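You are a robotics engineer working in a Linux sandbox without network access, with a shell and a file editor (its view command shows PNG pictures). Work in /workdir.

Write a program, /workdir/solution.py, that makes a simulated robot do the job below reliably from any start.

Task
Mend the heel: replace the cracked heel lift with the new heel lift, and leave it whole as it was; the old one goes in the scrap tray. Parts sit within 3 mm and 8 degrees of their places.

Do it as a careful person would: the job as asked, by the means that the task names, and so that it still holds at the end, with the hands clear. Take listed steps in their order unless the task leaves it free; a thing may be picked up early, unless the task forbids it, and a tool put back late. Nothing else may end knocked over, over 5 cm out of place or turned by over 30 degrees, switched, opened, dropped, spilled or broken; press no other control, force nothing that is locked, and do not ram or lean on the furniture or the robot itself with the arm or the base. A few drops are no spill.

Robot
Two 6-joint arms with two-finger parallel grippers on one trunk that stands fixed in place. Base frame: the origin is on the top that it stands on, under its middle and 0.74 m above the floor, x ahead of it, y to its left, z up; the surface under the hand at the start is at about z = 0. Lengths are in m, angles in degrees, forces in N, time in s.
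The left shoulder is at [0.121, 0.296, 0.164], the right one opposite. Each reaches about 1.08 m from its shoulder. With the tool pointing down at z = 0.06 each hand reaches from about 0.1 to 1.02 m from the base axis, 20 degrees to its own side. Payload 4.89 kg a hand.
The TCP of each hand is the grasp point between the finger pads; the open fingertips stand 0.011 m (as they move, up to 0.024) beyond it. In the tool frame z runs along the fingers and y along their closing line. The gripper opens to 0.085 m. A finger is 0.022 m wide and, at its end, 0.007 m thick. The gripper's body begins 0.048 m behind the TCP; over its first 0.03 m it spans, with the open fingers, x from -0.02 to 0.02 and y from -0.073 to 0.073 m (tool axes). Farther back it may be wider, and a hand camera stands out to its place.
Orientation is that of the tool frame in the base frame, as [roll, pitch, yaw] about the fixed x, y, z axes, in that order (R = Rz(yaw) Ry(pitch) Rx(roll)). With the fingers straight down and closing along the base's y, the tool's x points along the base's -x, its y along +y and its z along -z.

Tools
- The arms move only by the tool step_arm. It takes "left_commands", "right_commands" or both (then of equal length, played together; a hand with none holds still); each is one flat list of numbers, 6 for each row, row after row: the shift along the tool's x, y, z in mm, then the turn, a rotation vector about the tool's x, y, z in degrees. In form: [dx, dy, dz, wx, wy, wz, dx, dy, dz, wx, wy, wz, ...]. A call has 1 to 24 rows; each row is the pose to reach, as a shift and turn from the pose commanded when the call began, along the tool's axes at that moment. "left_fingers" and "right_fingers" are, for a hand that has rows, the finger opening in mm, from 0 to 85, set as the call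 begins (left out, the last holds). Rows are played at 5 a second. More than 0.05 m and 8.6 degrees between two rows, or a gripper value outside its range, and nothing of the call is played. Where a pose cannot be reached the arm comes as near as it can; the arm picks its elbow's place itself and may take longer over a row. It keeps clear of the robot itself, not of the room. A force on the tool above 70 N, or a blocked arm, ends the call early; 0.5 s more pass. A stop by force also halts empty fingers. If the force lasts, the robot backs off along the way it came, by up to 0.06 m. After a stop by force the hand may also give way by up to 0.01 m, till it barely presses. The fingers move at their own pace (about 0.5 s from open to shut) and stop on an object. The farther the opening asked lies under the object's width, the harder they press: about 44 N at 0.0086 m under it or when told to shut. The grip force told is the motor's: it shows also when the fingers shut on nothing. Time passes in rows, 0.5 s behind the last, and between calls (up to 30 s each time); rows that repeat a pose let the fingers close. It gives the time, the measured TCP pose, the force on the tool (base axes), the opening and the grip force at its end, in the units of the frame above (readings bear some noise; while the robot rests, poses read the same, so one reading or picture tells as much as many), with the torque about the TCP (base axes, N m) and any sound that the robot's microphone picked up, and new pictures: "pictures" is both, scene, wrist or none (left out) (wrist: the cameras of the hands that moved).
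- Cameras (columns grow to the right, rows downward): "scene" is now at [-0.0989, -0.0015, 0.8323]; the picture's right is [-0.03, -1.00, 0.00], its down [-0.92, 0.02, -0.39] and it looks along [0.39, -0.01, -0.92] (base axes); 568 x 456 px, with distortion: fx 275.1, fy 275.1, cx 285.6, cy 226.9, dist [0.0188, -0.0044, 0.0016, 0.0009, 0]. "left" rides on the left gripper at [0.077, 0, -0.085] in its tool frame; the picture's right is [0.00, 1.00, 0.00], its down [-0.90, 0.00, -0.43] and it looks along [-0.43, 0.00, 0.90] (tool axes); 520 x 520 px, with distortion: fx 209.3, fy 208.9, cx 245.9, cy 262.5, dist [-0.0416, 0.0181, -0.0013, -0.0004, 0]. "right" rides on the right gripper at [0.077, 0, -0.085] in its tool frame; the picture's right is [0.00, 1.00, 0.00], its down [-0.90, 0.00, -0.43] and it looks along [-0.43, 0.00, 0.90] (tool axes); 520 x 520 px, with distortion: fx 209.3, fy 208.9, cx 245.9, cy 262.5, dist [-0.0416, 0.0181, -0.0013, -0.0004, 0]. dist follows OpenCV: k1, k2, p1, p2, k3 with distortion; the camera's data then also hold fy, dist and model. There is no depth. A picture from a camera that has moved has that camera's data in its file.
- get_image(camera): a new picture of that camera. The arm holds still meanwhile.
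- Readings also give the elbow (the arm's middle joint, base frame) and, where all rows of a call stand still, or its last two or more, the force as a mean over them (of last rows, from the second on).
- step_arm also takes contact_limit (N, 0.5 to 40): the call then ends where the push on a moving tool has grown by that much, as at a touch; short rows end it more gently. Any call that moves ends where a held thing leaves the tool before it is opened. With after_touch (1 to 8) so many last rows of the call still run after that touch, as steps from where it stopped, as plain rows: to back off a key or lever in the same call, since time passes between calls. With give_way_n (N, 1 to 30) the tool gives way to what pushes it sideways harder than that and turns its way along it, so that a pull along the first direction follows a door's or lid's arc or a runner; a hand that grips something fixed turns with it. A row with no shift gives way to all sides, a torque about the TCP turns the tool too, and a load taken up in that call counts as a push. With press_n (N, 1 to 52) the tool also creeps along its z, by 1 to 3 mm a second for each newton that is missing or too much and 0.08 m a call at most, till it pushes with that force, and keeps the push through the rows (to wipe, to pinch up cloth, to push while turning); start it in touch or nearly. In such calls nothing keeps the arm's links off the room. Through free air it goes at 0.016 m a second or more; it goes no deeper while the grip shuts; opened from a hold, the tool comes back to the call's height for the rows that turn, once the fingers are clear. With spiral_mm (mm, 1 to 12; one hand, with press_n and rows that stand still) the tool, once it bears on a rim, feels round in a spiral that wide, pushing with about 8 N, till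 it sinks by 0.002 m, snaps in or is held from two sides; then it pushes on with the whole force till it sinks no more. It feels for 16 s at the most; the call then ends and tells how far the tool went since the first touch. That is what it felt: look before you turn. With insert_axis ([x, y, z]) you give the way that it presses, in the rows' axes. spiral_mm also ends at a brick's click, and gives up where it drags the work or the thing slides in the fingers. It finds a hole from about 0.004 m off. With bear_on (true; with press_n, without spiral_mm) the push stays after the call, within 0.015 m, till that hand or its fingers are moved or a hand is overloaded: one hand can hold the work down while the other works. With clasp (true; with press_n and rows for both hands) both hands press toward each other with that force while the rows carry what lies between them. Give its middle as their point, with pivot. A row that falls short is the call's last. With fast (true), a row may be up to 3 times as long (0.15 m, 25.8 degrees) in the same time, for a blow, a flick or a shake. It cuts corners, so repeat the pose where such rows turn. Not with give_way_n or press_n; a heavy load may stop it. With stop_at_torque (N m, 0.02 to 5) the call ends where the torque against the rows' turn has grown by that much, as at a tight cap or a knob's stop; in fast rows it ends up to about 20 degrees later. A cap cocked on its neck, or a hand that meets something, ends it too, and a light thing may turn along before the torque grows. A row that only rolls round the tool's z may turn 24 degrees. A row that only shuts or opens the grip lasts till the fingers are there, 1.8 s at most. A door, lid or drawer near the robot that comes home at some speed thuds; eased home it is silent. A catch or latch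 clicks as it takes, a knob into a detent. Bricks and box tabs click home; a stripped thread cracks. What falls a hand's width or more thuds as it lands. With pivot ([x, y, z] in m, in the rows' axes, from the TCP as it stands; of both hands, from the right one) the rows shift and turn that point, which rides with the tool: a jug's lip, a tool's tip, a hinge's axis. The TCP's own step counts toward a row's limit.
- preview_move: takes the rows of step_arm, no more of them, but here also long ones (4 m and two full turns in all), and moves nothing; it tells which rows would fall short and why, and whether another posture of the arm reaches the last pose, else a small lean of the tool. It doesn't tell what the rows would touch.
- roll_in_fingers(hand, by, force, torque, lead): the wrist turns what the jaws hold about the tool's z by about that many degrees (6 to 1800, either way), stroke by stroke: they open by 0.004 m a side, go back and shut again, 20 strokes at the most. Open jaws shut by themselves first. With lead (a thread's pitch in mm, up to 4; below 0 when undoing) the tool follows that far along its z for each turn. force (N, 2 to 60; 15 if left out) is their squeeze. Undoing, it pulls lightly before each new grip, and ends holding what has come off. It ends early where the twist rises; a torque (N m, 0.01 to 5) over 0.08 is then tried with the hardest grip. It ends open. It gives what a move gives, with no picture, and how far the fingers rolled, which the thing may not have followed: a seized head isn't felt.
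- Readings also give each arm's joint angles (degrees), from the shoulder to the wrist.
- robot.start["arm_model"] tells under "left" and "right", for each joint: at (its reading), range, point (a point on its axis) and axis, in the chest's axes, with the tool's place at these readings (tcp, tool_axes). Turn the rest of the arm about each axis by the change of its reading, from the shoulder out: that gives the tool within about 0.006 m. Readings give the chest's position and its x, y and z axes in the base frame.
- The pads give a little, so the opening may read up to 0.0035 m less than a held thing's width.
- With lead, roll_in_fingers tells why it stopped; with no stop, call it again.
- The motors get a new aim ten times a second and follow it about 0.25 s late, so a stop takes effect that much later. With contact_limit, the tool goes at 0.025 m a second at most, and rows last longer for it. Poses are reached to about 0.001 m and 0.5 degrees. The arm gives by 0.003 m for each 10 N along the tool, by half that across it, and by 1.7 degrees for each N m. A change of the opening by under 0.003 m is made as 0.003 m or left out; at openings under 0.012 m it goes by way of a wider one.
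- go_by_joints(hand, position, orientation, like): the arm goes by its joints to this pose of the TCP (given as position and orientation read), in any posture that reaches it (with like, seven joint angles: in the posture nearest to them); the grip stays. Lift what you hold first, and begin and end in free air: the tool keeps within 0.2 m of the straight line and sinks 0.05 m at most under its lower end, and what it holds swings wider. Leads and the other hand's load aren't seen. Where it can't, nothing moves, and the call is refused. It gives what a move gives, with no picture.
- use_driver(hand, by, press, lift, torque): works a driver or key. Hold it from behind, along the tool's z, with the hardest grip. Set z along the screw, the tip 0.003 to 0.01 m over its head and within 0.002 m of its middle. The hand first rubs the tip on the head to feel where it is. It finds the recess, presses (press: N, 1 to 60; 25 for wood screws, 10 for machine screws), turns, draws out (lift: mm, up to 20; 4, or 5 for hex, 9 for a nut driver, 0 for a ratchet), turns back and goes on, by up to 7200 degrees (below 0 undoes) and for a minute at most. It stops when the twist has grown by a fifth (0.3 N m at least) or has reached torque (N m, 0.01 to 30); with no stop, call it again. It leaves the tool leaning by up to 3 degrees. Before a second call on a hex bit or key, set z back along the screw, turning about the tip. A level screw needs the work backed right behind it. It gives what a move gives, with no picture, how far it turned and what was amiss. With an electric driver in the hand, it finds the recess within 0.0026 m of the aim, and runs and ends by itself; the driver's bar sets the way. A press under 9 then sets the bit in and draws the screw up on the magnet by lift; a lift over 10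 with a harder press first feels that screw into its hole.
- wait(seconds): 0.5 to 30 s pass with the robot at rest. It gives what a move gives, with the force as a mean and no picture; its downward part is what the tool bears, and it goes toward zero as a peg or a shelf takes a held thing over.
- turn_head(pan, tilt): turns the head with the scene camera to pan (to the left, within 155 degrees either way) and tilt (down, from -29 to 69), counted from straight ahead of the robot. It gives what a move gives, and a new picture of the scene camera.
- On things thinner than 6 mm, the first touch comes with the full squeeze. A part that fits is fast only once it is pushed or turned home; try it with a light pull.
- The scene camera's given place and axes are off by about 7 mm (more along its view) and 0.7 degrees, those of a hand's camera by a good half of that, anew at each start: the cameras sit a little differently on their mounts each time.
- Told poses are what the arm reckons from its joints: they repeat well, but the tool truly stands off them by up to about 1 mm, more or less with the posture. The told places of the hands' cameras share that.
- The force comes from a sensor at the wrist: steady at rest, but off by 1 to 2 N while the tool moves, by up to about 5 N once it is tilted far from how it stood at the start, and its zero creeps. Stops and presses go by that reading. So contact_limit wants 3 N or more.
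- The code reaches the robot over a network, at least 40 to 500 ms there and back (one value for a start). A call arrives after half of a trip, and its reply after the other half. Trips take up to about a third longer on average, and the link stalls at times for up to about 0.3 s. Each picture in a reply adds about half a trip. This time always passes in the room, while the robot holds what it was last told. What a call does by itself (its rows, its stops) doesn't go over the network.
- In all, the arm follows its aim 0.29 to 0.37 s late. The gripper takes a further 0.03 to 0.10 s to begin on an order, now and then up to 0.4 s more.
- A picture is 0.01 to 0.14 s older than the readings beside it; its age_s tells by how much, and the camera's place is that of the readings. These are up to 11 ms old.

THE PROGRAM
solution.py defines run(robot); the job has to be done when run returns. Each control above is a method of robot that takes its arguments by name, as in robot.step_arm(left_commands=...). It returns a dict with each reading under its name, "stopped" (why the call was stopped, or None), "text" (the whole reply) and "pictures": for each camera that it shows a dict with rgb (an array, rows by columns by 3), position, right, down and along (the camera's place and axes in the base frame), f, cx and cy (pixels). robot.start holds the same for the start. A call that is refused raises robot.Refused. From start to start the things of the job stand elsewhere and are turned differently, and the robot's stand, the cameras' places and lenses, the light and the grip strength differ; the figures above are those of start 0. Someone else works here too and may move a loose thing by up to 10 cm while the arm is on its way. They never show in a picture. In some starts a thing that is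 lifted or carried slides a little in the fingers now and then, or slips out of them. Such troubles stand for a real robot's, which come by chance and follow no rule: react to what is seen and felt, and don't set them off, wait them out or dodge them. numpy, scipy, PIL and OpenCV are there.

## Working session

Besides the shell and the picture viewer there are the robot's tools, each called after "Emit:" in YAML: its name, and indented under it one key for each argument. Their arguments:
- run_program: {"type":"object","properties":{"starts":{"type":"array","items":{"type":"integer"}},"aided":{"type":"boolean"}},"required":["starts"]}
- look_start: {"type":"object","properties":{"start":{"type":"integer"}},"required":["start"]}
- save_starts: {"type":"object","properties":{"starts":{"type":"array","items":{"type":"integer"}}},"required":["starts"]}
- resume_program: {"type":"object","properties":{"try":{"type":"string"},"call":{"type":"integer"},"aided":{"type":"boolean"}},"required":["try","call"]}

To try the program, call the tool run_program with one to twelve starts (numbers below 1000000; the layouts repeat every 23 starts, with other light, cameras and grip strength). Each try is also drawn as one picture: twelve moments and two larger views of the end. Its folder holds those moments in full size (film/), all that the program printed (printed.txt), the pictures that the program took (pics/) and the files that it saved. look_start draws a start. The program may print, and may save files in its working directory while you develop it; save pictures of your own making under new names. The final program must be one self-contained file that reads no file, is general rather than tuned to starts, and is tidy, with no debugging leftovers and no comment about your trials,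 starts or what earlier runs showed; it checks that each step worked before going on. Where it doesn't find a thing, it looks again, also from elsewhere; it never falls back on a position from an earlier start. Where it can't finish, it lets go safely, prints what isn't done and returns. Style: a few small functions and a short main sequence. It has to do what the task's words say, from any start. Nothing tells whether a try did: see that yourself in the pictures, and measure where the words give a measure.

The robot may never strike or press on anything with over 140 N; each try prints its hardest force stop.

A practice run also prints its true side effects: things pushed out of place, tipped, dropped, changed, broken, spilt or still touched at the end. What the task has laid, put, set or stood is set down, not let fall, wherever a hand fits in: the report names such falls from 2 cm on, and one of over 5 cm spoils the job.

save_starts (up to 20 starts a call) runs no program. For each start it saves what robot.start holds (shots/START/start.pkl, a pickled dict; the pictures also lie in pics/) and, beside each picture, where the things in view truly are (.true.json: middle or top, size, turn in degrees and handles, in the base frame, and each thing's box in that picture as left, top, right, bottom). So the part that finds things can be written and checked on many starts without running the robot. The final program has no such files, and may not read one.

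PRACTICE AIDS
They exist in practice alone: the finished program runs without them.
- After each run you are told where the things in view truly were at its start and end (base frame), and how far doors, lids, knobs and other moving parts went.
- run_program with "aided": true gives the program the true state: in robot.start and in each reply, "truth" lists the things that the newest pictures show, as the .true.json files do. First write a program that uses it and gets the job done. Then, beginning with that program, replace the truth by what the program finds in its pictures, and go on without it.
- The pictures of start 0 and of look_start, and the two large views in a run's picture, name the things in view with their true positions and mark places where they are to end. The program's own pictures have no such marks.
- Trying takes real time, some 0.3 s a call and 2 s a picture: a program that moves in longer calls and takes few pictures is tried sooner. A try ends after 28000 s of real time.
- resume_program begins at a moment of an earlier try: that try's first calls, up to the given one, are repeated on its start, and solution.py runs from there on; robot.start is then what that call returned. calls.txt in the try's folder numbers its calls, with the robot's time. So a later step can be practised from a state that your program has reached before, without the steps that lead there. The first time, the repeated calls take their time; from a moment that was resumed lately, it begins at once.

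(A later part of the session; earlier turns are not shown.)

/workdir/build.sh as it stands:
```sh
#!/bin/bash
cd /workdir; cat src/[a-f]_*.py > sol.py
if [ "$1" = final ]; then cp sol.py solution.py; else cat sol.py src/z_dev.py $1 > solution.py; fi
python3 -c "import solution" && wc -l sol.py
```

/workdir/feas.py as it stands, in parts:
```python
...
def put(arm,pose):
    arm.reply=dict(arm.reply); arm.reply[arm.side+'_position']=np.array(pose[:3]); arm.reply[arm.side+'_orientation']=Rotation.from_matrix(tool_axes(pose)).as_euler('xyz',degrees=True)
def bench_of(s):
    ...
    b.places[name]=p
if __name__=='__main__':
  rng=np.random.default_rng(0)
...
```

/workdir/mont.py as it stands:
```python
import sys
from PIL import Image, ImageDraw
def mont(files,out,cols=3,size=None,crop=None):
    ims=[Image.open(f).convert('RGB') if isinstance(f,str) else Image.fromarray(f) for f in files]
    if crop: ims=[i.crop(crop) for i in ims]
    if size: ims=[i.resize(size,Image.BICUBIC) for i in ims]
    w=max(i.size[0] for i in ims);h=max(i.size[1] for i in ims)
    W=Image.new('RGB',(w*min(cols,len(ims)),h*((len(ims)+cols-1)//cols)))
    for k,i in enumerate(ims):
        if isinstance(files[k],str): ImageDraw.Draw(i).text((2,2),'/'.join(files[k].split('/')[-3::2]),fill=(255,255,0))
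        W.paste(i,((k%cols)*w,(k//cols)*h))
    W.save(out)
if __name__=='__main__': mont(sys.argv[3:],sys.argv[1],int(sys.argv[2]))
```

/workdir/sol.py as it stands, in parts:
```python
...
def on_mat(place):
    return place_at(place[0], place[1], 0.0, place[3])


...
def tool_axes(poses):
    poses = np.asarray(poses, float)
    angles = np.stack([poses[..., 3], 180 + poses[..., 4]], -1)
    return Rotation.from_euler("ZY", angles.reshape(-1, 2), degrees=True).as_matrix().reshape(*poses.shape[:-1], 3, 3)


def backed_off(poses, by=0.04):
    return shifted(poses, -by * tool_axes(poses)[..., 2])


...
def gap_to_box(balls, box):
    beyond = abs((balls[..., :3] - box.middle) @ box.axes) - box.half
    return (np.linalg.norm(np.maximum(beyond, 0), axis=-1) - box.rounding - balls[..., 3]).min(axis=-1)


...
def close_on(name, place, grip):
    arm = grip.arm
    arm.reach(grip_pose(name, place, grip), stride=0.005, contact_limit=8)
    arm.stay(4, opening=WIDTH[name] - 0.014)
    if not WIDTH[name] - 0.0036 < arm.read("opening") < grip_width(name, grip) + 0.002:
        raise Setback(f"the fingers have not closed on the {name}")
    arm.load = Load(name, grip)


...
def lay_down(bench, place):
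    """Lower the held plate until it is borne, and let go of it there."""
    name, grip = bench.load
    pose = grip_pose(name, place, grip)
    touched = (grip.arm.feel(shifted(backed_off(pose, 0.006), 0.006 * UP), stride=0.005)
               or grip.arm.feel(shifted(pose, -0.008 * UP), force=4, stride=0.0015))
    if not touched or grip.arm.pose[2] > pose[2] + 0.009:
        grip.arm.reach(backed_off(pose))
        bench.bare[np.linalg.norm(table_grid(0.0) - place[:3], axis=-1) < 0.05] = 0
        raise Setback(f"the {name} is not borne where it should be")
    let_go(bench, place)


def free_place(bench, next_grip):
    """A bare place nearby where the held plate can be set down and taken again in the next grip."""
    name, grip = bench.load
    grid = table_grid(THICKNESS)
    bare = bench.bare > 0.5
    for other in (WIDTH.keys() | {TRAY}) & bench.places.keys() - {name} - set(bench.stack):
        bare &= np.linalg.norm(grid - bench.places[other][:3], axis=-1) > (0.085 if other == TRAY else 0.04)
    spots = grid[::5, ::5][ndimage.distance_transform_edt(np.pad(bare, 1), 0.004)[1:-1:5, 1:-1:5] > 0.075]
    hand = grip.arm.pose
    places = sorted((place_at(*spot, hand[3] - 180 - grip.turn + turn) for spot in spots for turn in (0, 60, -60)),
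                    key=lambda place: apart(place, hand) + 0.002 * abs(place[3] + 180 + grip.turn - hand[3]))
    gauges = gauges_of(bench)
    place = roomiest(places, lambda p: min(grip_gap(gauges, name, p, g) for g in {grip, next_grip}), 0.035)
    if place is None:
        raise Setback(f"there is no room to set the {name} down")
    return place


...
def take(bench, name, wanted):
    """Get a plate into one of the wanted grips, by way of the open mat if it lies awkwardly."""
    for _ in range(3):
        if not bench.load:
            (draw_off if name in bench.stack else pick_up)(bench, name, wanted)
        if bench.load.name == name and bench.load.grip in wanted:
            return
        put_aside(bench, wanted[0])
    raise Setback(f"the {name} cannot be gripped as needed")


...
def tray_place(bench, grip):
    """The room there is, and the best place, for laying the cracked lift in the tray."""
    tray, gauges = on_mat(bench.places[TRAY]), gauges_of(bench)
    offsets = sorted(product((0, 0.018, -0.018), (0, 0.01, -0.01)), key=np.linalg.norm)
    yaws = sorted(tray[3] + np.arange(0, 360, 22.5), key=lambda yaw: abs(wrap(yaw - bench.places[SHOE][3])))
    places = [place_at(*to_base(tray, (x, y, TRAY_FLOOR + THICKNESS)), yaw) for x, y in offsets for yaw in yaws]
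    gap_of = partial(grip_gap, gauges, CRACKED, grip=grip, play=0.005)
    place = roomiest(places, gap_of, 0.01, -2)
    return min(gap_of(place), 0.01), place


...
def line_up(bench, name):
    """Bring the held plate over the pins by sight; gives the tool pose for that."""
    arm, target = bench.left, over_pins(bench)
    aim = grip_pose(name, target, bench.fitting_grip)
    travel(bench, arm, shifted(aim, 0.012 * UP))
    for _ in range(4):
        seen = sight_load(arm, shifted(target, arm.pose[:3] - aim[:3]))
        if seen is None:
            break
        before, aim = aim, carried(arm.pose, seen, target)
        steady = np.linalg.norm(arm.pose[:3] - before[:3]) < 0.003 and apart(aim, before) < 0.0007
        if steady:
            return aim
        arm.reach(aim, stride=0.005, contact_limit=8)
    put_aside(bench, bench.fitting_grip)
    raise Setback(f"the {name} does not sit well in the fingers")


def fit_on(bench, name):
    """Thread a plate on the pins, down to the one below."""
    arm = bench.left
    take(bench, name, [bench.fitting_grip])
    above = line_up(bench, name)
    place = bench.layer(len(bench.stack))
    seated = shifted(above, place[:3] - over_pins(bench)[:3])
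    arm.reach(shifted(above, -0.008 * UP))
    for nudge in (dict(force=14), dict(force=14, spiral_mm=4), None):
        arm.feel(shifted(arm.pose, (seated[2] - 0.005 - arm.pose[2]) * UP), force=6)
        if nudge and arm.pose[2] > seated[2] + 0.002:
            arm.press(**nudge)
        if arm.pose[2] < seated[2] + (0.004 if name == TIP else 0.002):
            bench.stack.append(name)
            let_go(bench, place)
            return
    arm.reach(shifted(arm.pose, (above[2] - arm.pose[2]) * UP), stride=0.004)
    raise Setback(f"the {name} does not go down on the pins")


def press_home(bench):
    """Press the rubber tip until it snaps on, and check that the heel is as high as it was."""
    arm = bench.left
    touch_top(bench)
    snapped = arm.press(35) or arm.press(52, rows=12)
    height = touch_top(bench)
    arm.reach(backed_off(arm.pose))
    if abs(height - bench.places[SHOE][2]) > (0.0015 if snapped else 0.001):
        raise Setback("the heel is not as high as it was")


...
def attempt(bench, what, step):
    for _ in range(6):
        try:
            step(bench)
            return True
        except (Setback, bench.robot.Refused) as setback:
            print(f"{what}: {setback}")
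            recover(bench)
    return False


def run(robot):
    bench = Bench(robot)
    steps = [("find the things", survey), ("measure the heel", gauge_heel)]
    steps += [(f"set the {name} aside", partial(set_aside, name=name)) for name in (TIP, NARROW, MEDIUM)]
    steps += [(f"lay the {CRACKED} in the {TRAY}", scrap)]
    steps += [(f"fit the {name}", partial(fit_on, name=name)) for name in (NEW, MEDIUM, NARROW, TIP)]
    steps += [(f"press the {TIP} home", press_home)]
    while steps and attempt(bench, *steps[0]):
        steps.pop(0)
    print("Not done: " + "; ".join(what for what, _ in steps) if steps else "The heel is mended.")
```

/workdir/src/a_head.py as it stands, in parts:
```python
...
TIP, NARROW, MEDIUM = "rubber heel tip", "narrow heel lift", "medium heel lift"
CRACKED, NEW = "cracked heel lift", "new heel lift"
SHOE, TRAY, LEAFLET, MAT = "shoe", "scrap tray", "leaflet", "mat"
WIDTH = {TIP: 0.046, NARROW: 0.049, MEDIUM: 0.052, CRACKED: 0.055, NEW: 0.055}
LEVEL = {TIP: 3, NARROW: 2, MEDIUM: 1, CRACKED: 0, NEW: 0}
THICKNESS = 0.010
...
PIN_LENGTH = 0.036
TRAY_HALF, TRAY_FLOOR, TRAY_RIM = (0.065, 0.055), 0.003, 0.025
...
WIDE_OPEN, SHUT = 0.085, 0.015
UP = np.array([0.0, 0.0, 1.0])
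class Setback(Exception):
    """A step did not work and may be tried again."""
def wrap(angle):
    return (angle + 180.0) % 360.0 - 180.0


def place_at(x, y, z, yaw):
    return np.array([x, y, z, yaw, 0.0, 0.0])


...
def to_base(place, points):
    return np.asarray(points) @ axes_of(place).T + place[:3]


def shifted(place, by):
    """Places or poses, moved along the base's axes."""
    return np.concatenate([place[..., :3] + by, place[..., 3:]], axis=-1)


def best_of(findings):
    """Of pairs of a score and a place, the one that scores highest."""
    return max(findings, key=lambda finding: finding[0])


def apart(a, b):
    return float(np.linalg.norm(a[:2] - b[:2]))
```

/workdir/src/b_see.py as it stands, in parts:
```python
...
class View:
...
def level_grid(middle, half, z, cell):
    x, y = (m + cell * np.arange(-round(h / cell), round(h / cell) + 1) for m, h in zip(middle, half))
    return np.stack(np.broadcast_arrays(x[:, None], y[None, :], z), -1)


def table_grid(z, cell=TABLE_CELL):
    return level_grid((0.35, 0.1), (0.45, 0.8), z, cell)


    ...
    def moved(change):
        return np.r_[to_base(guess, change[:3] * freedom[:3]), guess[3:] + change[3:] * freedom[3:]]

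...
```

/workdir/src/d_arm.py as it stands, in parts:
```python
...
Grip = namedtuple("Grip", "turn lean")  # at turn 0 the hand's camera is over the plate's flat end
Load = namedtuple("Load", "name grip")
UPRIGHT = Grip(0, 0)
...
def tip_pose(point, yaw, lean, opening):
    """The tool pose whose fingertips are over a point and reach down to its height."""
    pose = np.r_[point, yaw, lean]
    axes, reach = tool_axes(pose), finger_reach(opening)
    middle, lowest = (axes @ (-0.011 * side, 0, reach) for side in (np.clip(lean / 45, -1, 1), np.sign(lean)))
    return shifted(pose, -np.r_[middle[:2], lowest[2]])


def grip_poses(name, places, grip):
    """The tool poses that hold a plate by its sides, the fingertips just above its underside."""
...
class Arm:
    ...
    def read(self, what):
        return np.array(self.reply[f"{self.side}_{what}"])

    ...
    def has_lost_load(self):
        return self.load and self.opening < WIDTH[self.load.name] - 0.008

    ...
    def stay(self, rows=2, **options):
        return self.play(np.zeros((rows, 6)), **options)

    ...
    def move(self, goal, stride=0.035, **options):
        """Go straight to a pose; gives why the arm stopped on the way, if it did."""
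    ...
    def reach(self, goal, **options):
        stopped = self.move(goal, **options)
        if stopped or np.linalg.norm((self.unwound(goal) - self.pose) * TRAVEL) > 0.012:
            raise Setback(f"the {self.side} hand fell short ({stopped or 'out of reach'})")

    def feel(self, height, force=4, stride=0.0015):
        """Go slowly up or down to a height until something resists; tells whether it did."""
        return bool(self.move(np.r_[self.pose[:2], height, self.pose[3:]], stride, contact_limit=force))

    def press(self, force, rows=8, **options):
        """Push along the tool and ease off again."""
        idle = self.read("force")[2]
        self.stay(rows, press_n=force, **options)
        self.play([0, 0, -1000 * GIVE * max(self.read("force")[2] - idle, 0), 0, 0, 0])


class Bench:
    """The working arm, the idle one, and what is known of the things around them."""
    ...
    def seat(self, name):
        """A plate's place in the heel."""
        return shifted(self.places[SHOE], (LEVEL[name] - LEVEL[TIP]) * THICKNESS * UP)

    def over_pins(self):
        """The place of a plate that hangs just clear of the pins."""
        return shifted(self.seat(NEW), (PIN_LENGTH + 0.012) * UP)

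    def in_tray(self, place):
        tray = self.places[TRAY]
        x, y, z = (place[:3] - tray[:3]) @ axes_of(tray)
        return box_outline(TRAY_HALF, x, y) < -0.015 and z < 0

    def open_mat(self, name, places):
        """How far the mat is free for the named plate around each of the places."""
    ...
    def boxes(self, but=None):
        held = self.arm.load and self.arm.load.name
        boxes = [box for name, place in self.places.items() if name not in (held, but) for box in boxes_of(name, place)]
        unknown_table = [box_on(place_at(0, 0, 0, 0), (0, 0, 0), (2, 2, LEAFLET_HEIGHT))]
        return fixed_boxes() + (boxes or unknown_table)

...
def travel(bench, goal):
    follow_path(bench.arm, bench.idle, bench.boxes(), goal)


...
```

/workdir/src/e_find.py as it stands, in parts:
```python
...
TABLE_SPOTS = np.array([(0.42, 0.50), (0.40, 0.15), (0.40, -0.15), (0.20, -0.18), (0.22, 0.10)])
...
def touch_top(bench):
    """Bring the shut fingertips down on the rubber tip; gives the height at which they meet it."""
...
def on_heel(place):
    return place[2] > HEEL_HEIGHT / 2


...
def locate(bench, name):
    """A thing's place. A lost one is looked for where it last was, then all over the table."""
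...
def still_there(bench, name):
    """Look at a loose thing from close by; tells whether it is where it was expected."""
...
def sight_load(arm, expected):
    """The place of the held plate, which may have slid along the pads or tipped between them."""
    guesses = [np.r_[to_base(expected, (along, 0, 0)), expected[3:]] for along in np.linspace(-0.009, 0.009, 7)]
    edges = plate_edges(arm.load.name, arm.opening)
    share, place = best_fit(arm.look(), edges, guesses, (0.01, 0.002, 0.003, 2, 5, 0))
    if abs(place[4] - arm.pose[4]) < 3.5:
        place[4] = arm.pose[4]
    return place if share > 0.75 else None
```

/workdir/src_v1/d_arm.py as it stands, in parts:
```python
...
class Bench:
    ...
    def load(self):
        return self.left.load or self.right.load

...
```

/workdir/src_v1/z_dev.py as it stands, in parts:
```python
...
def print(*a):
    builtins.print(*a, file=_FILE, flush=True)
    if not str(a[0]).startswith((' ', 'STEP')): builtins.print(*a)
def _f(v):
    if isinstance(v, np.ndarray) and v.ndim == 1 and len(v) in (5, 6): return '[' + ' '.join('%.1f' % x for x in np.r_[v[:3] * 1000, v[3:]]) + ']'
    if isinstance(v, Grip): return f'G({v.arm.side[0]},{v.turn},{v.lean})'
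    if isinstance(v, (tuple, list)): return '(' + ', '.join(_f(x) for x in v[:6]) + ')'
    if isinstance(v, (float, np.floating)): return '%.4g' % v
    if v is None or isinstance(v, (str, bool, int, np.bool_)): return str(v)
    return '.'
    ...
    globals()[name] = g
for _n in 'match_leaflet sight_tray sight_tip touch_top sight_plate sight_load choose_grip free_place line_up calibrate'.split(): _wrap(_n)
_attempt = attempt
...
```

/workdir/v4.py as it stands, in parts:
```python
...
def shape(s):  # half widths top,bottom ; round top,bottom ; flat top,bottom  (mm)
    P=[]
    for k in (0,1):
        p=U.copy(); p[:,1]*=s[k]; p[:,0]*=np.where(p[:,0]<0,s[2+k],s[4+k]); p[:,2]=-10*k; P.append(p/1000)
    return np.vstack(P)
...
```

```bash
cd /workdir; python3 - <<'EOF'
p='src/e_find.py'; s=open(p).read()
s=s.replace('''    if abs(place[4] - arm.pose[4]) < 3.5:
        place[4] = arm.pose[4]''','''    if abs(place[4] + arm.pose[4]) < 3.5:
        place[4] = -arm.pose[4]''')
open(p,'w').write(s)
p='src/z_dev.py'; s=open(p).read()
s=s.replace("f'G({v.arm.side[0]},{v.turn},{v.lean})'","f'G({v.turn},{v.lean})'")
s=s.replace("'match_leaflet sight_tray sight_tip touch_top sight_plate sight_load choose_grip free_place line_up calibrate'","'match_leaflet match_tray sight_tip touch_top sight_lying sight_on_pins sight_load choose_grip free_place line_up calibrate plan_drag tray_place still_there'")
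open(p,'w').write(s)
EOF
cat > src/f_job.py <<'EOF'
# ---------------------------------------------------------------- handling

SQUARE_GRIPS = [Grip(turn, lean) for lean in (0, 15, -15, 30, -30) for turn in (0, 180, 90, 270)]
PLAY = 0.016  # of the open fingers around a plate


def raised_to(places, z):
    return shifted(places, (z - places[..., 2:3]) * UP)


def approach_pose(bench, name, place, grip):
    """The pose in free air from which the hand goes straight to a plate's place."""
    if on_heel(place):
        return grip_poses(name, raised_to(place, bench.over_pins()[2] + 0.012), grip)
    return shifted(backed_off(grip_poses(name, place, grip)), 0.004 * UP)


def grip_room(bench, name, places, grip, play=PLAY):
    return bench.room(WIDTH[name] + play, grip_poses(name, places, grip), but=name)


def choose_grip(bench, name, wanted):
    """One of the wanted grips if there is room for it, else another square one, else None."""
    place = bench.places[name]
    others, least = ([UPRIGHT], 0.002) if on_heel(place) else (SQUARE_GRIPS, 0.011)
    return next((grip for grip in wanted + others if grip_room(bench, name, place, grip) > least), None)


def plan_drag(bench, name):
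    """A pose with the shut fingertips on a plate, and a shift along the mat that frees it for a grip."""
    place = bench.places[name]
    poses = np.array([tip_pose(place[:3], yaw, lean, SHUT) for lean in (0, 20, -20, 40, -40) for yaw in range(0, 360, 15)])
    poses = poses[np.argsort(-np.minimum(bench.room(SHUT, poses, but=name), 0.02), kind="stable")[:10]]
    shifts = level_grid((0, 0), (0.12, 0.12), 0.0, 0.03).reshape(-1, 3)
    ways = np.pad(np.linspace(shifts / 4, shifts, 4), ((0, 0), (0, 0), (0, 3)))
    for_hand = bench.room(SHUT, poses[:, None, None] + ways[..., :5], but=name).min(axis=1)
    for_plate = bench.open_mat(name, place + ways).min(axis=0) - WIDTH[name] / 2
    for_grip = np.max([grip_room(bench, name, place + ways[-1], grip) - 0.0002 * abs(grip.lean)
                       for grip in SQUARE_GRIPS], axis=0)
    gaps = np.minimum(for_hand, np.minimum(for_plate + 0.005, for_grip - 0.01))
    merit = np.minimum(gaps, 0.016) - 0.01 * np.linalg.norm(shifts, axis=1)
    pose, shift = np.unravel_index(merit.argmax(), merit.shape)
    if gaps[pose, shift] < 0:
        raise Setback(f"there is no room to get at the {name}")
    return poses[pose], shifts[shift]


def drag_out(bench, name):
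    """Slide a plate into the open with the fingertips."""
    arm, place = bench.arm, bench.places[name]
    pose, shift = plan_drag(bench, name)
    arm.stay(1, opening=SHUT)
    travel(bench, backed_off(pose))
    if still_there(bench, name):
        arm.reach(shifted(pose, 0.006 * UP), stride=0.005, contact_limit=8)
        bench.lost.add(name)
        if not arm.feel(pose[2] - 0.006):
            raise Setback(f"the {name} is not felt")
        arm.reach(shifted(arm.pose, -0.002 * UP))
        arm.reach(shifted(arm.pose, shift), stride=0.005, contact_limit=15)
        arm.haven = backed_off(shifted(pose, shift))
        arm.reach(arm.haven, stride=0.01)
        bench.places[name] = shifted(place, shift)
        bench.lost.discard(name)


def pick_up(bench, name, grip):
    """Draw a plate off the pins, or pick it up from the mat if it still lies where it was seen."""
    arm = bench.arm
    arm.stay(1, opening=WIDTH[name] + PLAY)
    travel(bench, approach_pose(bench, name, bench.places[name], grip))
    if not (on_heel(bench.places[name]) or still_there(bench, name)):
        return
    place = bench.places[name]
    arm.haven = approach_pose(bench, name, place, grip)
    bench.lost.add(name)
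    arm.reach(grip_poses(name, place, grip), stride=0.005, contact_limit=8)
    arm.stay(4, opening=WIDTH[name] - 0.014)
    if abs(arm.opening - WIDTH[name]) > 0.004:
        arm.stay(3, opening=WIDTH[name] + PLAY)
        raise Setback(f"the fingers have not closed on the {name}")
    arm.load = Load(name, grip)
    bench.lost.discard(name)
    arm.reach(arm.haven, stride=0.003 if on_heel(place) else 0.01)


def let_go(bench, place):
    """Open the fingers around a plate that has been set down at a place, and back away from it."""
    arm = bench.arm
    bench.places[arm.load.name], arm.load = place, None
    arm.stay(3, opening=arm.opening + 0.01)
    arm.reach(arm.haven, stride=0.012)


def lay_down(bench, place):
    """Lower the held plate until it is borne, and let go of it there."""
    arm = bench.arm
    pose = grip_poses(arm.load.name, place, arm.load.grip)
    touched = arm.move(shifted(pose, 0.009 * UP), stride=0.005, contact_limit=5) or arm.feel(pose[2] - 0.008)
    if not touched or arm.pose[2] > pose[2] + 0.007:
        bench.bare[np.linalg.norm(table_grid(0.0) - place[:3], axis=-1) < 0.05] = 0
        raise Setback(f"the {arm.load.name} is not borne where it should be")
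    let_go(bench, place)


def free_place(bench, next_grip):
    """An open place nearby where the held plate can be set down and taken again in the next grip."""
    (name, grip), hand = bench.arm.load, bench.arm.pose
    yaw = hand[3] - 180 - grip.turn
    places = np.array([place_at(*spot, yaw + turn)
                       for spot in table_grid(THICKNESS, 0.025).reshape(-1, 3) for turn in (0, 60, -60)])
    margin = bench.open_mat(name, places)
    cost = np.linalg.norm(places[:, :2] - hand[:2], axis=1) + 0.002 * abs(places[:, 3] - yaw) - 4 * np.minimum(margin, 0.1)
    nearest = [index for index in cost.argsort() if margin[index] > 0.06][:400]
    gaps = np.min([grip_room(bench, name, places[nearest], either) for either in {grip, next_grip}], axis=0)
    if not np.any(gaps > 0.012):
        raise Setback(f"there is no room to set the {name} down")
    return places[nearest[np.minimum(gaps, 0.035).argmax()]]


def put_aside(bench, next_grip=UPRIGHT):
    name, grip = bench.arm.load
    place = free_place(bench, next_grip)
    travel(bench, approach_pose(bench, name, place, grip))
    lay_down(bench, place)


def take(bench, name, wanted):
    """Get a plate into one of the wanted grips, by way of the open mat if it lies awkwardly."""
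    for _ in range(14):
        if bench.arm.load in [Load(name, grip) for grip in wanted]:
            return
        if bench.arm.load:
            put_aside(bench, wanted[0])
        locate(bench, name)
        grip = choose_grip(bench, name, wanted)
        if grip:
            pick_up(bench, name, grip)
        elif not on_heel(bench.places[name]):
            drag_out(bench, name)
    raise Setback(f"the {name} cannot be gripped as needed")


# ---------------------------------------------------------------- the steps of the job

def set_aside(bench, name):
    if bench.arm.load or on_heel(locate(bench, name)):
        take(bench, name, [UPRIGHT])
        put_aside(bench)


def tray_place(bench, grip):
    """The room there is, and the best place, for laying the cracked lift in the tray."""
    tray = on_mat(bench.places[TRAY])
    offsets = sorted(product((0, 0.018, -0.018), (0, 0.01, -0.01)), key=np.linalg.norm)
    yaws = sorted(tray[3] + np.arange(0, 360, 22.5), key=lambda yaw: abs(wrap(yaw - bench.places[SHOE][3])))
    places = np.array([place_at(*to_base(tray, (x, y, TRAY_FLOOR + THICKNESS)), yaw) for x, y in offsets for yaw in yaws])
    return best_of(zip(np.minimum(grip_room(bench, CRACKED, places, grip, play=0.01), 0.01), places))


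def lay_in_tray(bench):
    locate(bench, TRAY)
    room = {lean: tray_place(bench, Grip(0, lean))[0] for lean in (0, 20, -20, 35, -35)}
    take(bench, CRACKED, [Grip(turn, lean) for lean in room for turn in (0, 180) if room[lean] > max(room.values()) - 0.002])
    for _ in range(3):
        locate(bench, TRAY)
        gap, place = tray_place(bench, bench.arm.load.grip)
        if gap < 0.001:
            raise Setback(f"there is no room over the {TRAY}")
        travel(bench, approach_pose(bench, CRACKED, place, bench.arm.load.grip))
        if still_there(bench, TRAY):
            lay_down(bench, place)
            return
    raise Setback(f"the {TRAY} is not where it was seen")


def scrap(bench):
    """Lay the cracked lift in the scrap tray, and see that it lies there."""
    if bench.arm.load or not bench.in_tray(locate(bench, CRACKED)):
        lay_in_tray(bench)
        still_there(bench, CRACKED)
    if not bench.in_tray(locate(bench, CRACKED)):
        raise Setback(f"the {CRACKED} is not in the {TRAY}")


def carried(pose, place, target):
    """The tool pose that brings a plate, held upright at pose, from place to target."""
    turned = np.r_[pose[:3], pose[3] + wrap(target[3] - place[3]), pose[4] - (target[4] - place[4])]
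    hold = (place[:3] - pose[:3]) @ tool_axes(pose)
    return np.r_[target[:3] - tool_axes(turned) @ hold, turned[3:]]


def line_up(bench, name):
    """Bring the held plate over the pins by sight; gives the tool pose for that."""
    arm, target = bench.arm, bench.over_pins()
    aim = grip_poses(name, target, UPRIGHT)
    travel(bench, approach_pose(bench, name, target, UPRIGHT))
    for _ in range(4):
        seen = sight_load(arm, shifted(target, arm.pose[:3] - aim[:3]))
        if seen is None:
            break
        before, aim = aim, carried(arm.pose, seen, target)
        if np.linalg.norm(arm.pose[:3] - before[:3]) < 0.003 and apart(aim, before) < 0.001:
            return aim
        arm.reach(aim, stride=0.005, contact_limit=8)
    put_aside(bench)
    raise Setback(f"the {name} does not sit well in the fingers")


def fit_on(bench, name):
    """Thread a plate on the pins, down to the one below."""
    arm = bench.arm
    take(bench, name, [UPRIGHT])
    above = line_up(bench, name)
    seated = above[2] + bench.seat(name)[2] - bench.over_pins()[2]
    on_points = seated + PIN_LENGTH - LEVEL[name] * THICKNESS
    for nudge in range(3):
        arm.move(raised_to(above if nudge == 0 else arm.pose, seated - 0.005), stride=0.002, contact_limit=6)
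        if arm.pose[2] > seated + 0.002:
            arm.press(14, **(dict(spiral_mm=4) if nudge == 1 and arm.pose[2] > on_points - 0.003 else {}))
        if arm.pose[2] < seated + 0.003:
            let_go(bench, bench.seat(name))
            return
    raise Setback(f"the {name} does not go down on the pins")


def fasten_tip(bench):
    """Fit the rubber tip, press it until it snaps on, and check that the heel is as high as it was."""
    arm, height = bench.arm, bench.places[SHOE][2]
    fit_on(bench, TIP)
    bench.lost.add(TIP)
    if touch_top(bench) > height + 0.0035:
        raise Setback(f"the {TIP} has missed the pins")
    arm.sounds = ""
    for force in (35, 52):
        if "snap" not in arm.sounds:
            arm.press(force, rows=12)
    if abs(touch_top(bench) - height) > (0.0015 if "snap" in arm.sounds else 0.0008):
        raise Setback("the heel is not as high as it was")
    bench.lost.discard(TIP)


def withdraw(bench):
    """Set down what the hand still holds, and raise it clear of the work."""
    if bench.arm.load:
        put_aside(bench)
    travel(bench, np.r_[TABLE_SPOTS[1], 0.4, bench.arm.pose[3], 0])
    bench.arm.stay(opening=WIDE_OPEN)


def recover(bench):
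    """Note a plate that has left the fingers, and bring the hand back to free air."""
    arm = bench.arm
    if arm.has_lost_load():
        name, arm.load = arm.load.name, None
        below = place_at(*arm.pose[:2], THICKNESS, 0)
        bench.places[name] = bench.seat(name) if apart(below, bench.places[SHOE]) < 0.025 else below
        bench.lost.add(name)
    if np.linalg.norm(arm.pose[:3] - arm.haven[:3]) > 0.005:
        arm.move(arm.haven, stride=0.005, contact_limit=25)


def attempt(bench, what, step):
    for _ in range(7):
        try:
            recover(bench)
            step(bench)
            return True
        except (Setback, bench.robot.Refused) as setback:
            print(f"{what}: {setback}")
    return False


def run(robot):
    bench = Bench(robot)
    steps = [("find the things", survey), ("measure the heel", gauge_heel)]
    steps += [(f"set the {name} aside", partial(set_aside, name=name)) for name in (TIP, NARROW, MEDIUM)]
    steps += [(f"lay the {CRACKED} in the {TRAY}", scrap)]
    steps += [(f"fit the {name}", partial(fit_on, name=name)) for name in (NEW, MEDIUM, NARROW)]
    steps += [(f"fasten the {TIP}", fasten_tip)]
    while steps and attempt(bench, *steps[0]):
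        steps.pop(0)
    attempt(bench, "clear the hand", withdraw)
    print("Not done: " + "; ".join(what for what, _ in steps) if steps else "The heel is mended.")
EOF
./build.sh
cat > f2.py <<'EOF'
from feas import *
import time
rng=np.random.default_rng(0)
def full(s):
    b=bench_of(s)
    b.places.update({n:b.seat(n) for n in (TIP,NARROW,MEDIUM,CRACKED)})
    return b
def setbare(b):
    g=table_grid(0.); B=np.dstack([g,np.zeros(g.shape[:2])]).reshape(-1,1,4); B[...,2]=.003
    d=np.min([gap_to_box(B,x) for x in b.boxes()],axis=0).reshape(g.shape[:2])
    b.bare=((d>0)&(g[...,0]>-.07)&(g[...,0]<.65)&(g[...,1]>-.48)&(g[...,1]<.7)&(np.linalg.norm(g[...,:2]-b.arm.base[:2],axis=-1)>.09)&(np.linalg.norm(g[...,:2]-b.idle.base[:2],axis=-1)>.09)).astype(np.float32)
if __name__=='__main__':
  for s in range(23):
    b=full(s); setbare(b)
    out=[]
    for n in (TIP,NARROW,MEDIUM,CRACKED):
        out.append(int(1e4*grip_room(b,n,b.places[n],UPRIGHT))/10)
        if n==CRACKED: out.append([int(1e3*grip_room(b,n,b.places[n],Grip(t,l))) for l in (20,-20,35,-35) for t in (0,180)]); break
        put(b.arm,approach_pose(b,n,b.places[n],UPRIGHT)); b.arm.load=Load(n,UPRIGHT); t=time.time(); b.places[n]=free_place(b,UPRIGHT); t=time.time()-t; b.arm.load=None
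    out.append([tuple((b.places[n][:2]*1000).astype(int).tolist()) for n in (TIP,NARROW,MEDIUM)])
    out.append([int(1e3*tray_place(b,Grip(0,l))[0]) for l in (0,20,-20,35,-35)])
    print(s,out,'%.1f'%t)
EOF
python3 f2.py
```

```text
1119 sol.py
0 [8.6, 8.8, 9.0, 16.3, [16, 16, 16, 16, -27, 16, -8, -27], [(74, 150), (300, 550), (224, -225)], [-34, 10, 10, 10, 10]] 0.1
1 [8.6, 8.8, 9.0, 16.3, [-48, 16, 16, -48, -111, 16, -8, -111], [(300, 300), (324, 450), (24, 150)], [10, 10, 10, 10, 10]] 0.1
2 [8.6, 8.8, 9.0, 16.3, [16, 16, 16, 16, -27, 16, -8, -27], [(74, 150), (300, 550), (399, -275)], [10, 10, 10, 10, 10]] 0.1
3 [8.6, 8.8, 9.0, 16.3, [16, 16, 16, 16, 16, 16, -8, 16], [(324, 225), (74, 150), (324, 375)], [7, 10, 10, 10, 10]] 0.1
4 [8.6, 8.8, 9.0, 16.3, [16, 16, 16, 16, -27, 16, -8, -27], [(375, 200), (324, 350), (399, 24)], [10, 10, 10, 10, 10]] 0.1
5 [8.6, 8.8, 9.0, 16.3, [16, 16, 16, 16, 16, 16, -8, 16], [(324, 400), (124, 150), (399, 525)], [-1, 10, 10, 10, 10]] 0.1
6 [8.6, 8.8, 9.0, 16.3, [-48, 16, 16, -48, -111, 16, -8, -111], [(300, 300), (350, 0), (324, 450)], [10, 10, 10, 10, 10]] 0.1
7 [8.6, 8.8, 9.0, 16.3, [16, 16, 16, 16, 11, 16, -8, 11], [(324, 275), (74, 150), (350, 425)], [8, 10, 10, 10, 10]] 0.1
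8 [8.6, 8.8, 9.0, 16.3, [16, 16, 16, 16, 16, 16, -8, 16], [(375, 275), (425, 175), (124, 150)], [6, 10, 10, 10, 9]] 0.1
9 [8.6, 8.8, 9.0, 16.3, [16, 16, 16, 16, 16, 16, -8, 16], [(300, 300), (124, 150), (449, -50)], [10, 10, 10, 10, 10]] 0.1
10 [8.6, 8.8, 9.0, 16.3, [16, 16, 16, 16, 11, 16, -8, 11], [(324, 275), (375, 150), (399, -24)], [10, 10, 10, 10, 10]] 0.1
11 [8.6, 8.8, 9.0, 16.3, [16, 16, 16, 16, 16, 16, -8, 16], [(224, 200), (350, 275), (74, 150)], [3, 6, 10, 10, 10]] 0.1
12 [8.6, 8.8, 9.0, 16.3, [16, 16, 16, 16, 16, 16, -8, 16], [(350, 325), (124, 150), (324, 475)], [10, 8, 10, 5, 3]] 0.1
13 [8.6, 8.8, 9.0, 16.3, [16, 16, 16, 16, 16, 16, -8, 16], [(324, 350), (399, -150), (324, 500)], [6, 8, 9, 5, 3]] 0.1
14 [8.6, 8.8, 9.0, 16.3, [16, 16, 16, 16, -27, 16, -8, -27], [(324, 325), (324, 475), (449, 550)], [8, 10, 10, 10, 8]] 0.1
15 [8.6, 8.8, 9.0, 16.3, [16, 16, 16, 16, 16, 16, -8, 16], [(375, 275), (124, 150), (350, 425)], [10, 10, 10, 10, 10]] 0.1
16 [8.6, 8.8, 9.0, 16.3, [16, 16, 16, 16, -27, 16, -8, -27], [(375, 250), (324, 400), (74, 150)], [10, 10, 10, 10, 10]] 0.1
17 [8.6, 8.8, 9.0, 16.3, [16, 16, 16, 16, 16, 16, -8, 16], [(124, 150), (324, 525), (449, 600)], [10, 10, 10, 10, 8]] 0.1
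18 [8.6, 8.8, 9.0, 16.3, [16, 16, 16, 16, -27, 16, -8, -27], [(324, 325), (375, 200), (324, 475)], [10, 10, 10, 10, 10]] 0.1
19 [8.6, 8.8, 9.0, 16.3, [16, 16, 16, 16, -27, 16, -8, -27], [(74, 150), (300, 550), (449, 575)], [10, 10, 10, 10, 10]] 0.1
20 [8.6, 8.8, 9.0, 16.3, [16, 16, 16, 16, 16, 16, -8, 16], [(300, 300), (124, 150), (425, 375)], [10, 10, 10, 10, 10]] 0.1
21 [8.6, 8.8, 9.0, 16.3, [16, 16, 16, 16, 16, 16, -8, 16], [(350, 325), (124, 150), (324, 475)], [-21, 0, 3, 10, 10]] 0.1
22 [8.6, 8.8, 9.0, 16.3, [16, 16, 16, 16, 16, 16, -8, 16], [(174, 125), (324, 300), (149, -175)], [10, 10, 10, 10, 8]] 0.1
```

```bash
cd /workdir; python3 - <<'EOF'
p='src/f_job.py'; s=open(p).read()
i=s.index("    margin = bench.open_mat(name, places)"); j=s.index("def put_aside")
s=s[:i]+'''    places = places[bench.open_mat(name, places) > 0.055]
    gaps = np.min([grip_room(bench, name, places, either) for either in {grip, next_grip}], axis=0)
    way = np.linalg.norm(places[:, :2] - hand[:2], axis=1) + 0.002 * abs(places[:, 3] - yaw)
    merit = 3 * np.minimum(bench.open_mat(name, places), 0.08) + 15 * np.minimum(gaps, 0.03) - way
    if not np.any(gaps > 0.012):
        raise Setback(f"there is no room to set the {name} down")
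    return best_of(zip(merit[gaps > 0.012], places[gaps > 0.012]))[1]


'''+s[j:]
open(p,'w').write(s)
EOF
./build.sh; python3 f2.py | cut -d']' -f2 | tr '\n' ' '
cat > f3.py <<'EOF'
from f2 import *
for s in range(23):
    out=[]
    for k in range(10):
        b=full(s)
        if k: moved(b,NEW,rng)
        setbare(b)
        g=choose_grip(b,NEW,[UPRIGHT])
        if g: out.append('U' if g==UPRIGHT else '%d/%d'%g); continue
        p0=b.places[NEW]
        try:
            t=time.time(); pose,shift=plan_drag(b,NEW); t=time.time()-t
            gap=b.room(SHUT,np.linspace(pose,shifted(pose,shift),8),but=NEW).min()
            b.places[NEW]=shifted(p0,shift); g=choose_grip(b,NEW,[UPRIGHT])
            out.append('D(l%d,%dmm,g%d)>%s'%(pose[4],1000*np.linalg.norm(shift),gap*1000,'%d/%d'%g if g else None))
        except Setback: out.append('FAIL%s'%(p0[:2]*1000).astype(int))
    print(s,' '.join(out))
print(t)
EOF
python3 f3.py
```

```text
1119 sol.py
, [(99, 150), (324, 500), (224, -200) , [(324, 250), (324, 375), (49, 150) , [(99, 150), (300, 550), (0, 150) , [(324, 200), (375, 75), (324, 325) , [(324, 300), (375, 175), (399, 50) , [(124, 150), (350, 375), (324, 500) , [(324, 200), (324, 325), (350, 24) , [(324, 250), (375, 150), (324, 375) , [(375, 250), (124, 150), (425, 150) , [(124, 150), (425, 75), (425, -50) , [(324, 250), (375, 125), (399, 0) , [(149, 150), (300, 175), (300, 300) , [(124, 150), (350, 325), (324, 450) , [(324, 350), (399, -100), (324, 475) , [(324, 300), (324, 425), (300, 550) , [(375, 250), (124, 150), (324, 375) , [(324, 300), (375, 200), (324, 425) , [(124, 150), (324, 500), (399, 600) , [(324, 300), (375, 175), (324, 425) , [(99, 150), (300, 550), (425, 575) , [(149, 175), (350, 275), (324, 400) , [(124, 150), (350, 325), (324, 450) , [(224,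 200), (149, 100), (324, 300) 0 180/15 U U U U 180/15 U U U U
1 D(l40,150mm,g-7)>180/-15 FAIL[148  43] 270/-30 D(l-20,94mm,g13)>180/-15 180/-30 D(l-40,134mm,g4)>270/0 0/30 D(l40,94mm,g16)>0/15 270/-30 90/0
2 180/-15 D(l40,67mm,g20)>180/0 D(l-40,169mm,g-4)>0/30 D(l40,60mm,g20)>0/30 0/15 0/15 180/-30 180/-15 D(l-40,67mm,g15)>180/-30 180/-30
3 0/-15 U U U D(l-20,42mm,g23)>0/0 U 0/-15 D(l-20,30mm,g20)>0/-15 U U
4 0/-30 90/-30 D(l-40,60mm,g9)>90/-15 D(l-40,169mm,g-24)>0/0 0/-30 D(l40,67mm,g21)>270/15 U D(l-40,120mm,g-3)>0/-15 D(l40,90mm,g12)>270/15 D(l-40,42mm,g25)>180/15
5 180/0 90/0 180/0 180/0 270/-15 U D(l40,67mm,g5)>0/0 D(l-40,42mm,g25)>180/15 D(l40,60mm,g14)>180/15 180/15
6 D(l40,120mm,g6)>0/15 FAIL[153  51] D(l40,60mm,g14)>90/15 180/-30 D(l-40,150mm,g-10)>0/0 180/-30 D(l-40,123mm,g-19)>180/0 D(l-40,94mm,g15)>180/0 D(l-40,127mm,g-5)>0/0 D(l-40,134mm,g-13)>0/0
7 U U U U U 180/-15 U U 270/0 0/15
8 90/-15 D(l-40,90mm,g17)>90/-15 D(l-40,84mm,g21)>0/0 U D(l-40,67mm,g21)>0/-15 0/-15 0/-15 U 90/-15 270/0
9 180/-15 180/-15 90/-15 D(l-20,67mm,g22)>180/0 90/-15 90/0 0/15 180/0 0/30 D(l40,90mm,g23)>180/0
10 D(l-40,90mm,g9)>90/15 D(l-40,150mm,g-25)>0/0 FAIL[222  11] D(l-40,108mm,g0)>180/0 D(l-40,84mm,g-3)>180/30 D(l-40,123mm,g-17)>180/0 FAIL[212  -2] D(l-40,90mm,g-2)>180/15 D(l40,42mm,g25)>270/-30 180/-15
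11 FAIL[335 -97] FAIL[ 354 -167] FAIL[ 252 -132] D(l0,123mm,g17)>0/0 FAIL[ 239 -124] D(l0,94mm,g14)>180/0 FAIL[ 266 -115] FAIL[ 356 -183] FAIL[ 290 -130] FAIL[287 -82]
12 90/-30 U 270/-15 0/-15 0/-15 270/-30 0/-30 0/-30 D(l20,120mm,g-2)>180/15 90/-30
13 U U 180/0 180/0 0/-15 U U U 180/0 180/0
14 180/15 D(l-20,123mm,g-10)>180/0 180/0 D(l-20,84mm,g3)>0/0 D(l-40,60mm,g23)>180/30 180/0 D(l-20,67mm,g4)>0/0 D(l40,123mm,g13)>180/30 180/15 U
15 U D(l-40,67mm,g15)>180/15 D(l0,90mm,g17)>270/0 D(l-40,90mm,g10)>0/0 90/0 U D(l40,60mm,g13)>180/15 D(l-40,60mm,g23)>180/15 180/15 D(l-40,42mm,g25)>180/15
16 U 90/0 270/-15 270/-30 90/0 270/-15 90/0 D(l-40,67mm,g13)>0/0 U 270/0
17 U 0/15 U U U U U U U U
18 U U U 90/15 270/-15 U 270/-30 270/-30 180/0 U
19 180/0 0/15 180/-15 U U 0/15 U U U 180/-30
20 U 180/15 180/0 U U U U 0/-15 180/0 180/0
21 U 90/15 U U 180/0 90/0 90/0 U 270/15 U
22 90/0 90/0 0/-30 90/0 180/0 180/-30 D(l40,42mm,g24)>90/15 D(l20,42mm,g21)>90/0 D(l40,67mm,g25)>0/0 0/-15
0.8014974594116211
```

```bash
cd /workdir; python3 - <<'EOF'
from mont import mont
mont([f'shots/{s}/pics/000_scene.png' for s in (11,1,10,4)],'m0.png',2,size=(800,680),crop=(130,70,470,360))
from f2 import *
for s in (11,1,10,4):
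    b=full(s); print(s,{k:v for k,v in b.places.items() if k in (SHOE,NEW,TRAY,LEAFLET)})
b=full(11)
print([(g,int(1e3*grip_room(b,NEW,b.places[NEW],g))) for g in SQUARE_GRIPS if grip_room(b,NEW,b.places[NEW],g)>0])
for lean in (0,20,-20,40,-40):
    print(lean,(1e3*b.room(SHUT,np.array([tip_pose(b.places[NEW][:3],y,lean,SHUT) for y in range(0,360,15)]),NEW)).astype(int))
EOF
```

```text
11 {'shoe': array([  0.23 ,   0.01 ,   0.175, -90.   ,   0.   ,   0.   ]), 'new heel lift': array([  0.335,  -0.097,   0.01 , -15.   ,   0.   ,   0.   ]), 'leaflet': array([  0.478,  -0.044,   0.   , -88.   ,   0.   ,   0.   ]), 'scrap tray': array([   0.258,   -0.25 ,    0.025, -168.   ,    0.   ,    0.   ])}
1 {'shoe': array([  0.18 ,   0.21 ,   0.175, -90.   ,   0.   ,   0.   ]), 'scrap tray': array([ 0.244, -0.146,  0.025, 91.   ,  0.   ,  0.   ]), 'new heel lift': array([  0.184,  -0.018,   0.01 , 118.   ,   0.   ,   0.   ]), 'leaflet': array([  0.478,   0.207,   0.   , -97.   ,   0.   ,   0.   ])}
10 {'shoe': array([  0.23 ,   0.16 ,   0.175, -90.   ,   0.   ,   0.   ]), 'new heel lift': array([ 0.166, -0.029,  0.01 , 39.   ,  0.   ,  0.   ]), 'leaflet': array([  0.526,   0.274,   0.   , -82.   ,   0.   ,   0.   ]), 'scrap tray': array([   0.323,   -0.214,    0.025, -166.   ,    0.   ,    0.   ])}
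4 {'shoe': array([  0.23 ,   0.21 ,   0.175, -90.   ,   0.   ,   0.   ]), 'new heel lift': array([   0.191,   -0.023,    0.01 , -105.   ,    0.   ,    0.   ]), 'leaflet': array([  0.546,   0.308,   0.   , -86.   ,   0.   ,   0.   ]), 'scrap tray': array([  0.206,  -0.188,   0.025, -95.   ,   0.   ,   0.   ])}
[(Grip(turn=0, lean=0), 1), (Grip(turn=270, lean=30), 4), (Grip(turn=90, lean=-30), 4)]
0 [-35 -34 -31 -25  -8  -8 -11 -16 -10 -11   2   0  -6  -8  -5   0  -2  -8 -11 -16 -10 -18 -31 -35]
20 [ -5  -7  -3   2  11   0  -9 -18 -23 -25 -27 -35 -40 -40 -40 -34 -25 -26 -18  -5   9  12   4   0]
-20 [-35 -35 -35 -24 -25 -26 -18  -5   9 -14  -9 -20 -25 -22 -13   2  11   0  -9 -18 -23 -34 -31 -35]
40 [-55 -51 -36 -10  10  10  -7 -26 -31 -43 -50 -50 -50 -50 -50 -47 -27 -16  -8  13  -5 -28 -45 -53]
-40 [-50 -50 -50 -47 -27 -16  -8  13  -5 -28 -45 -53 -55 -51 -36 -32  -5  10  -7 -26 -31 -40 -50 -50]
```

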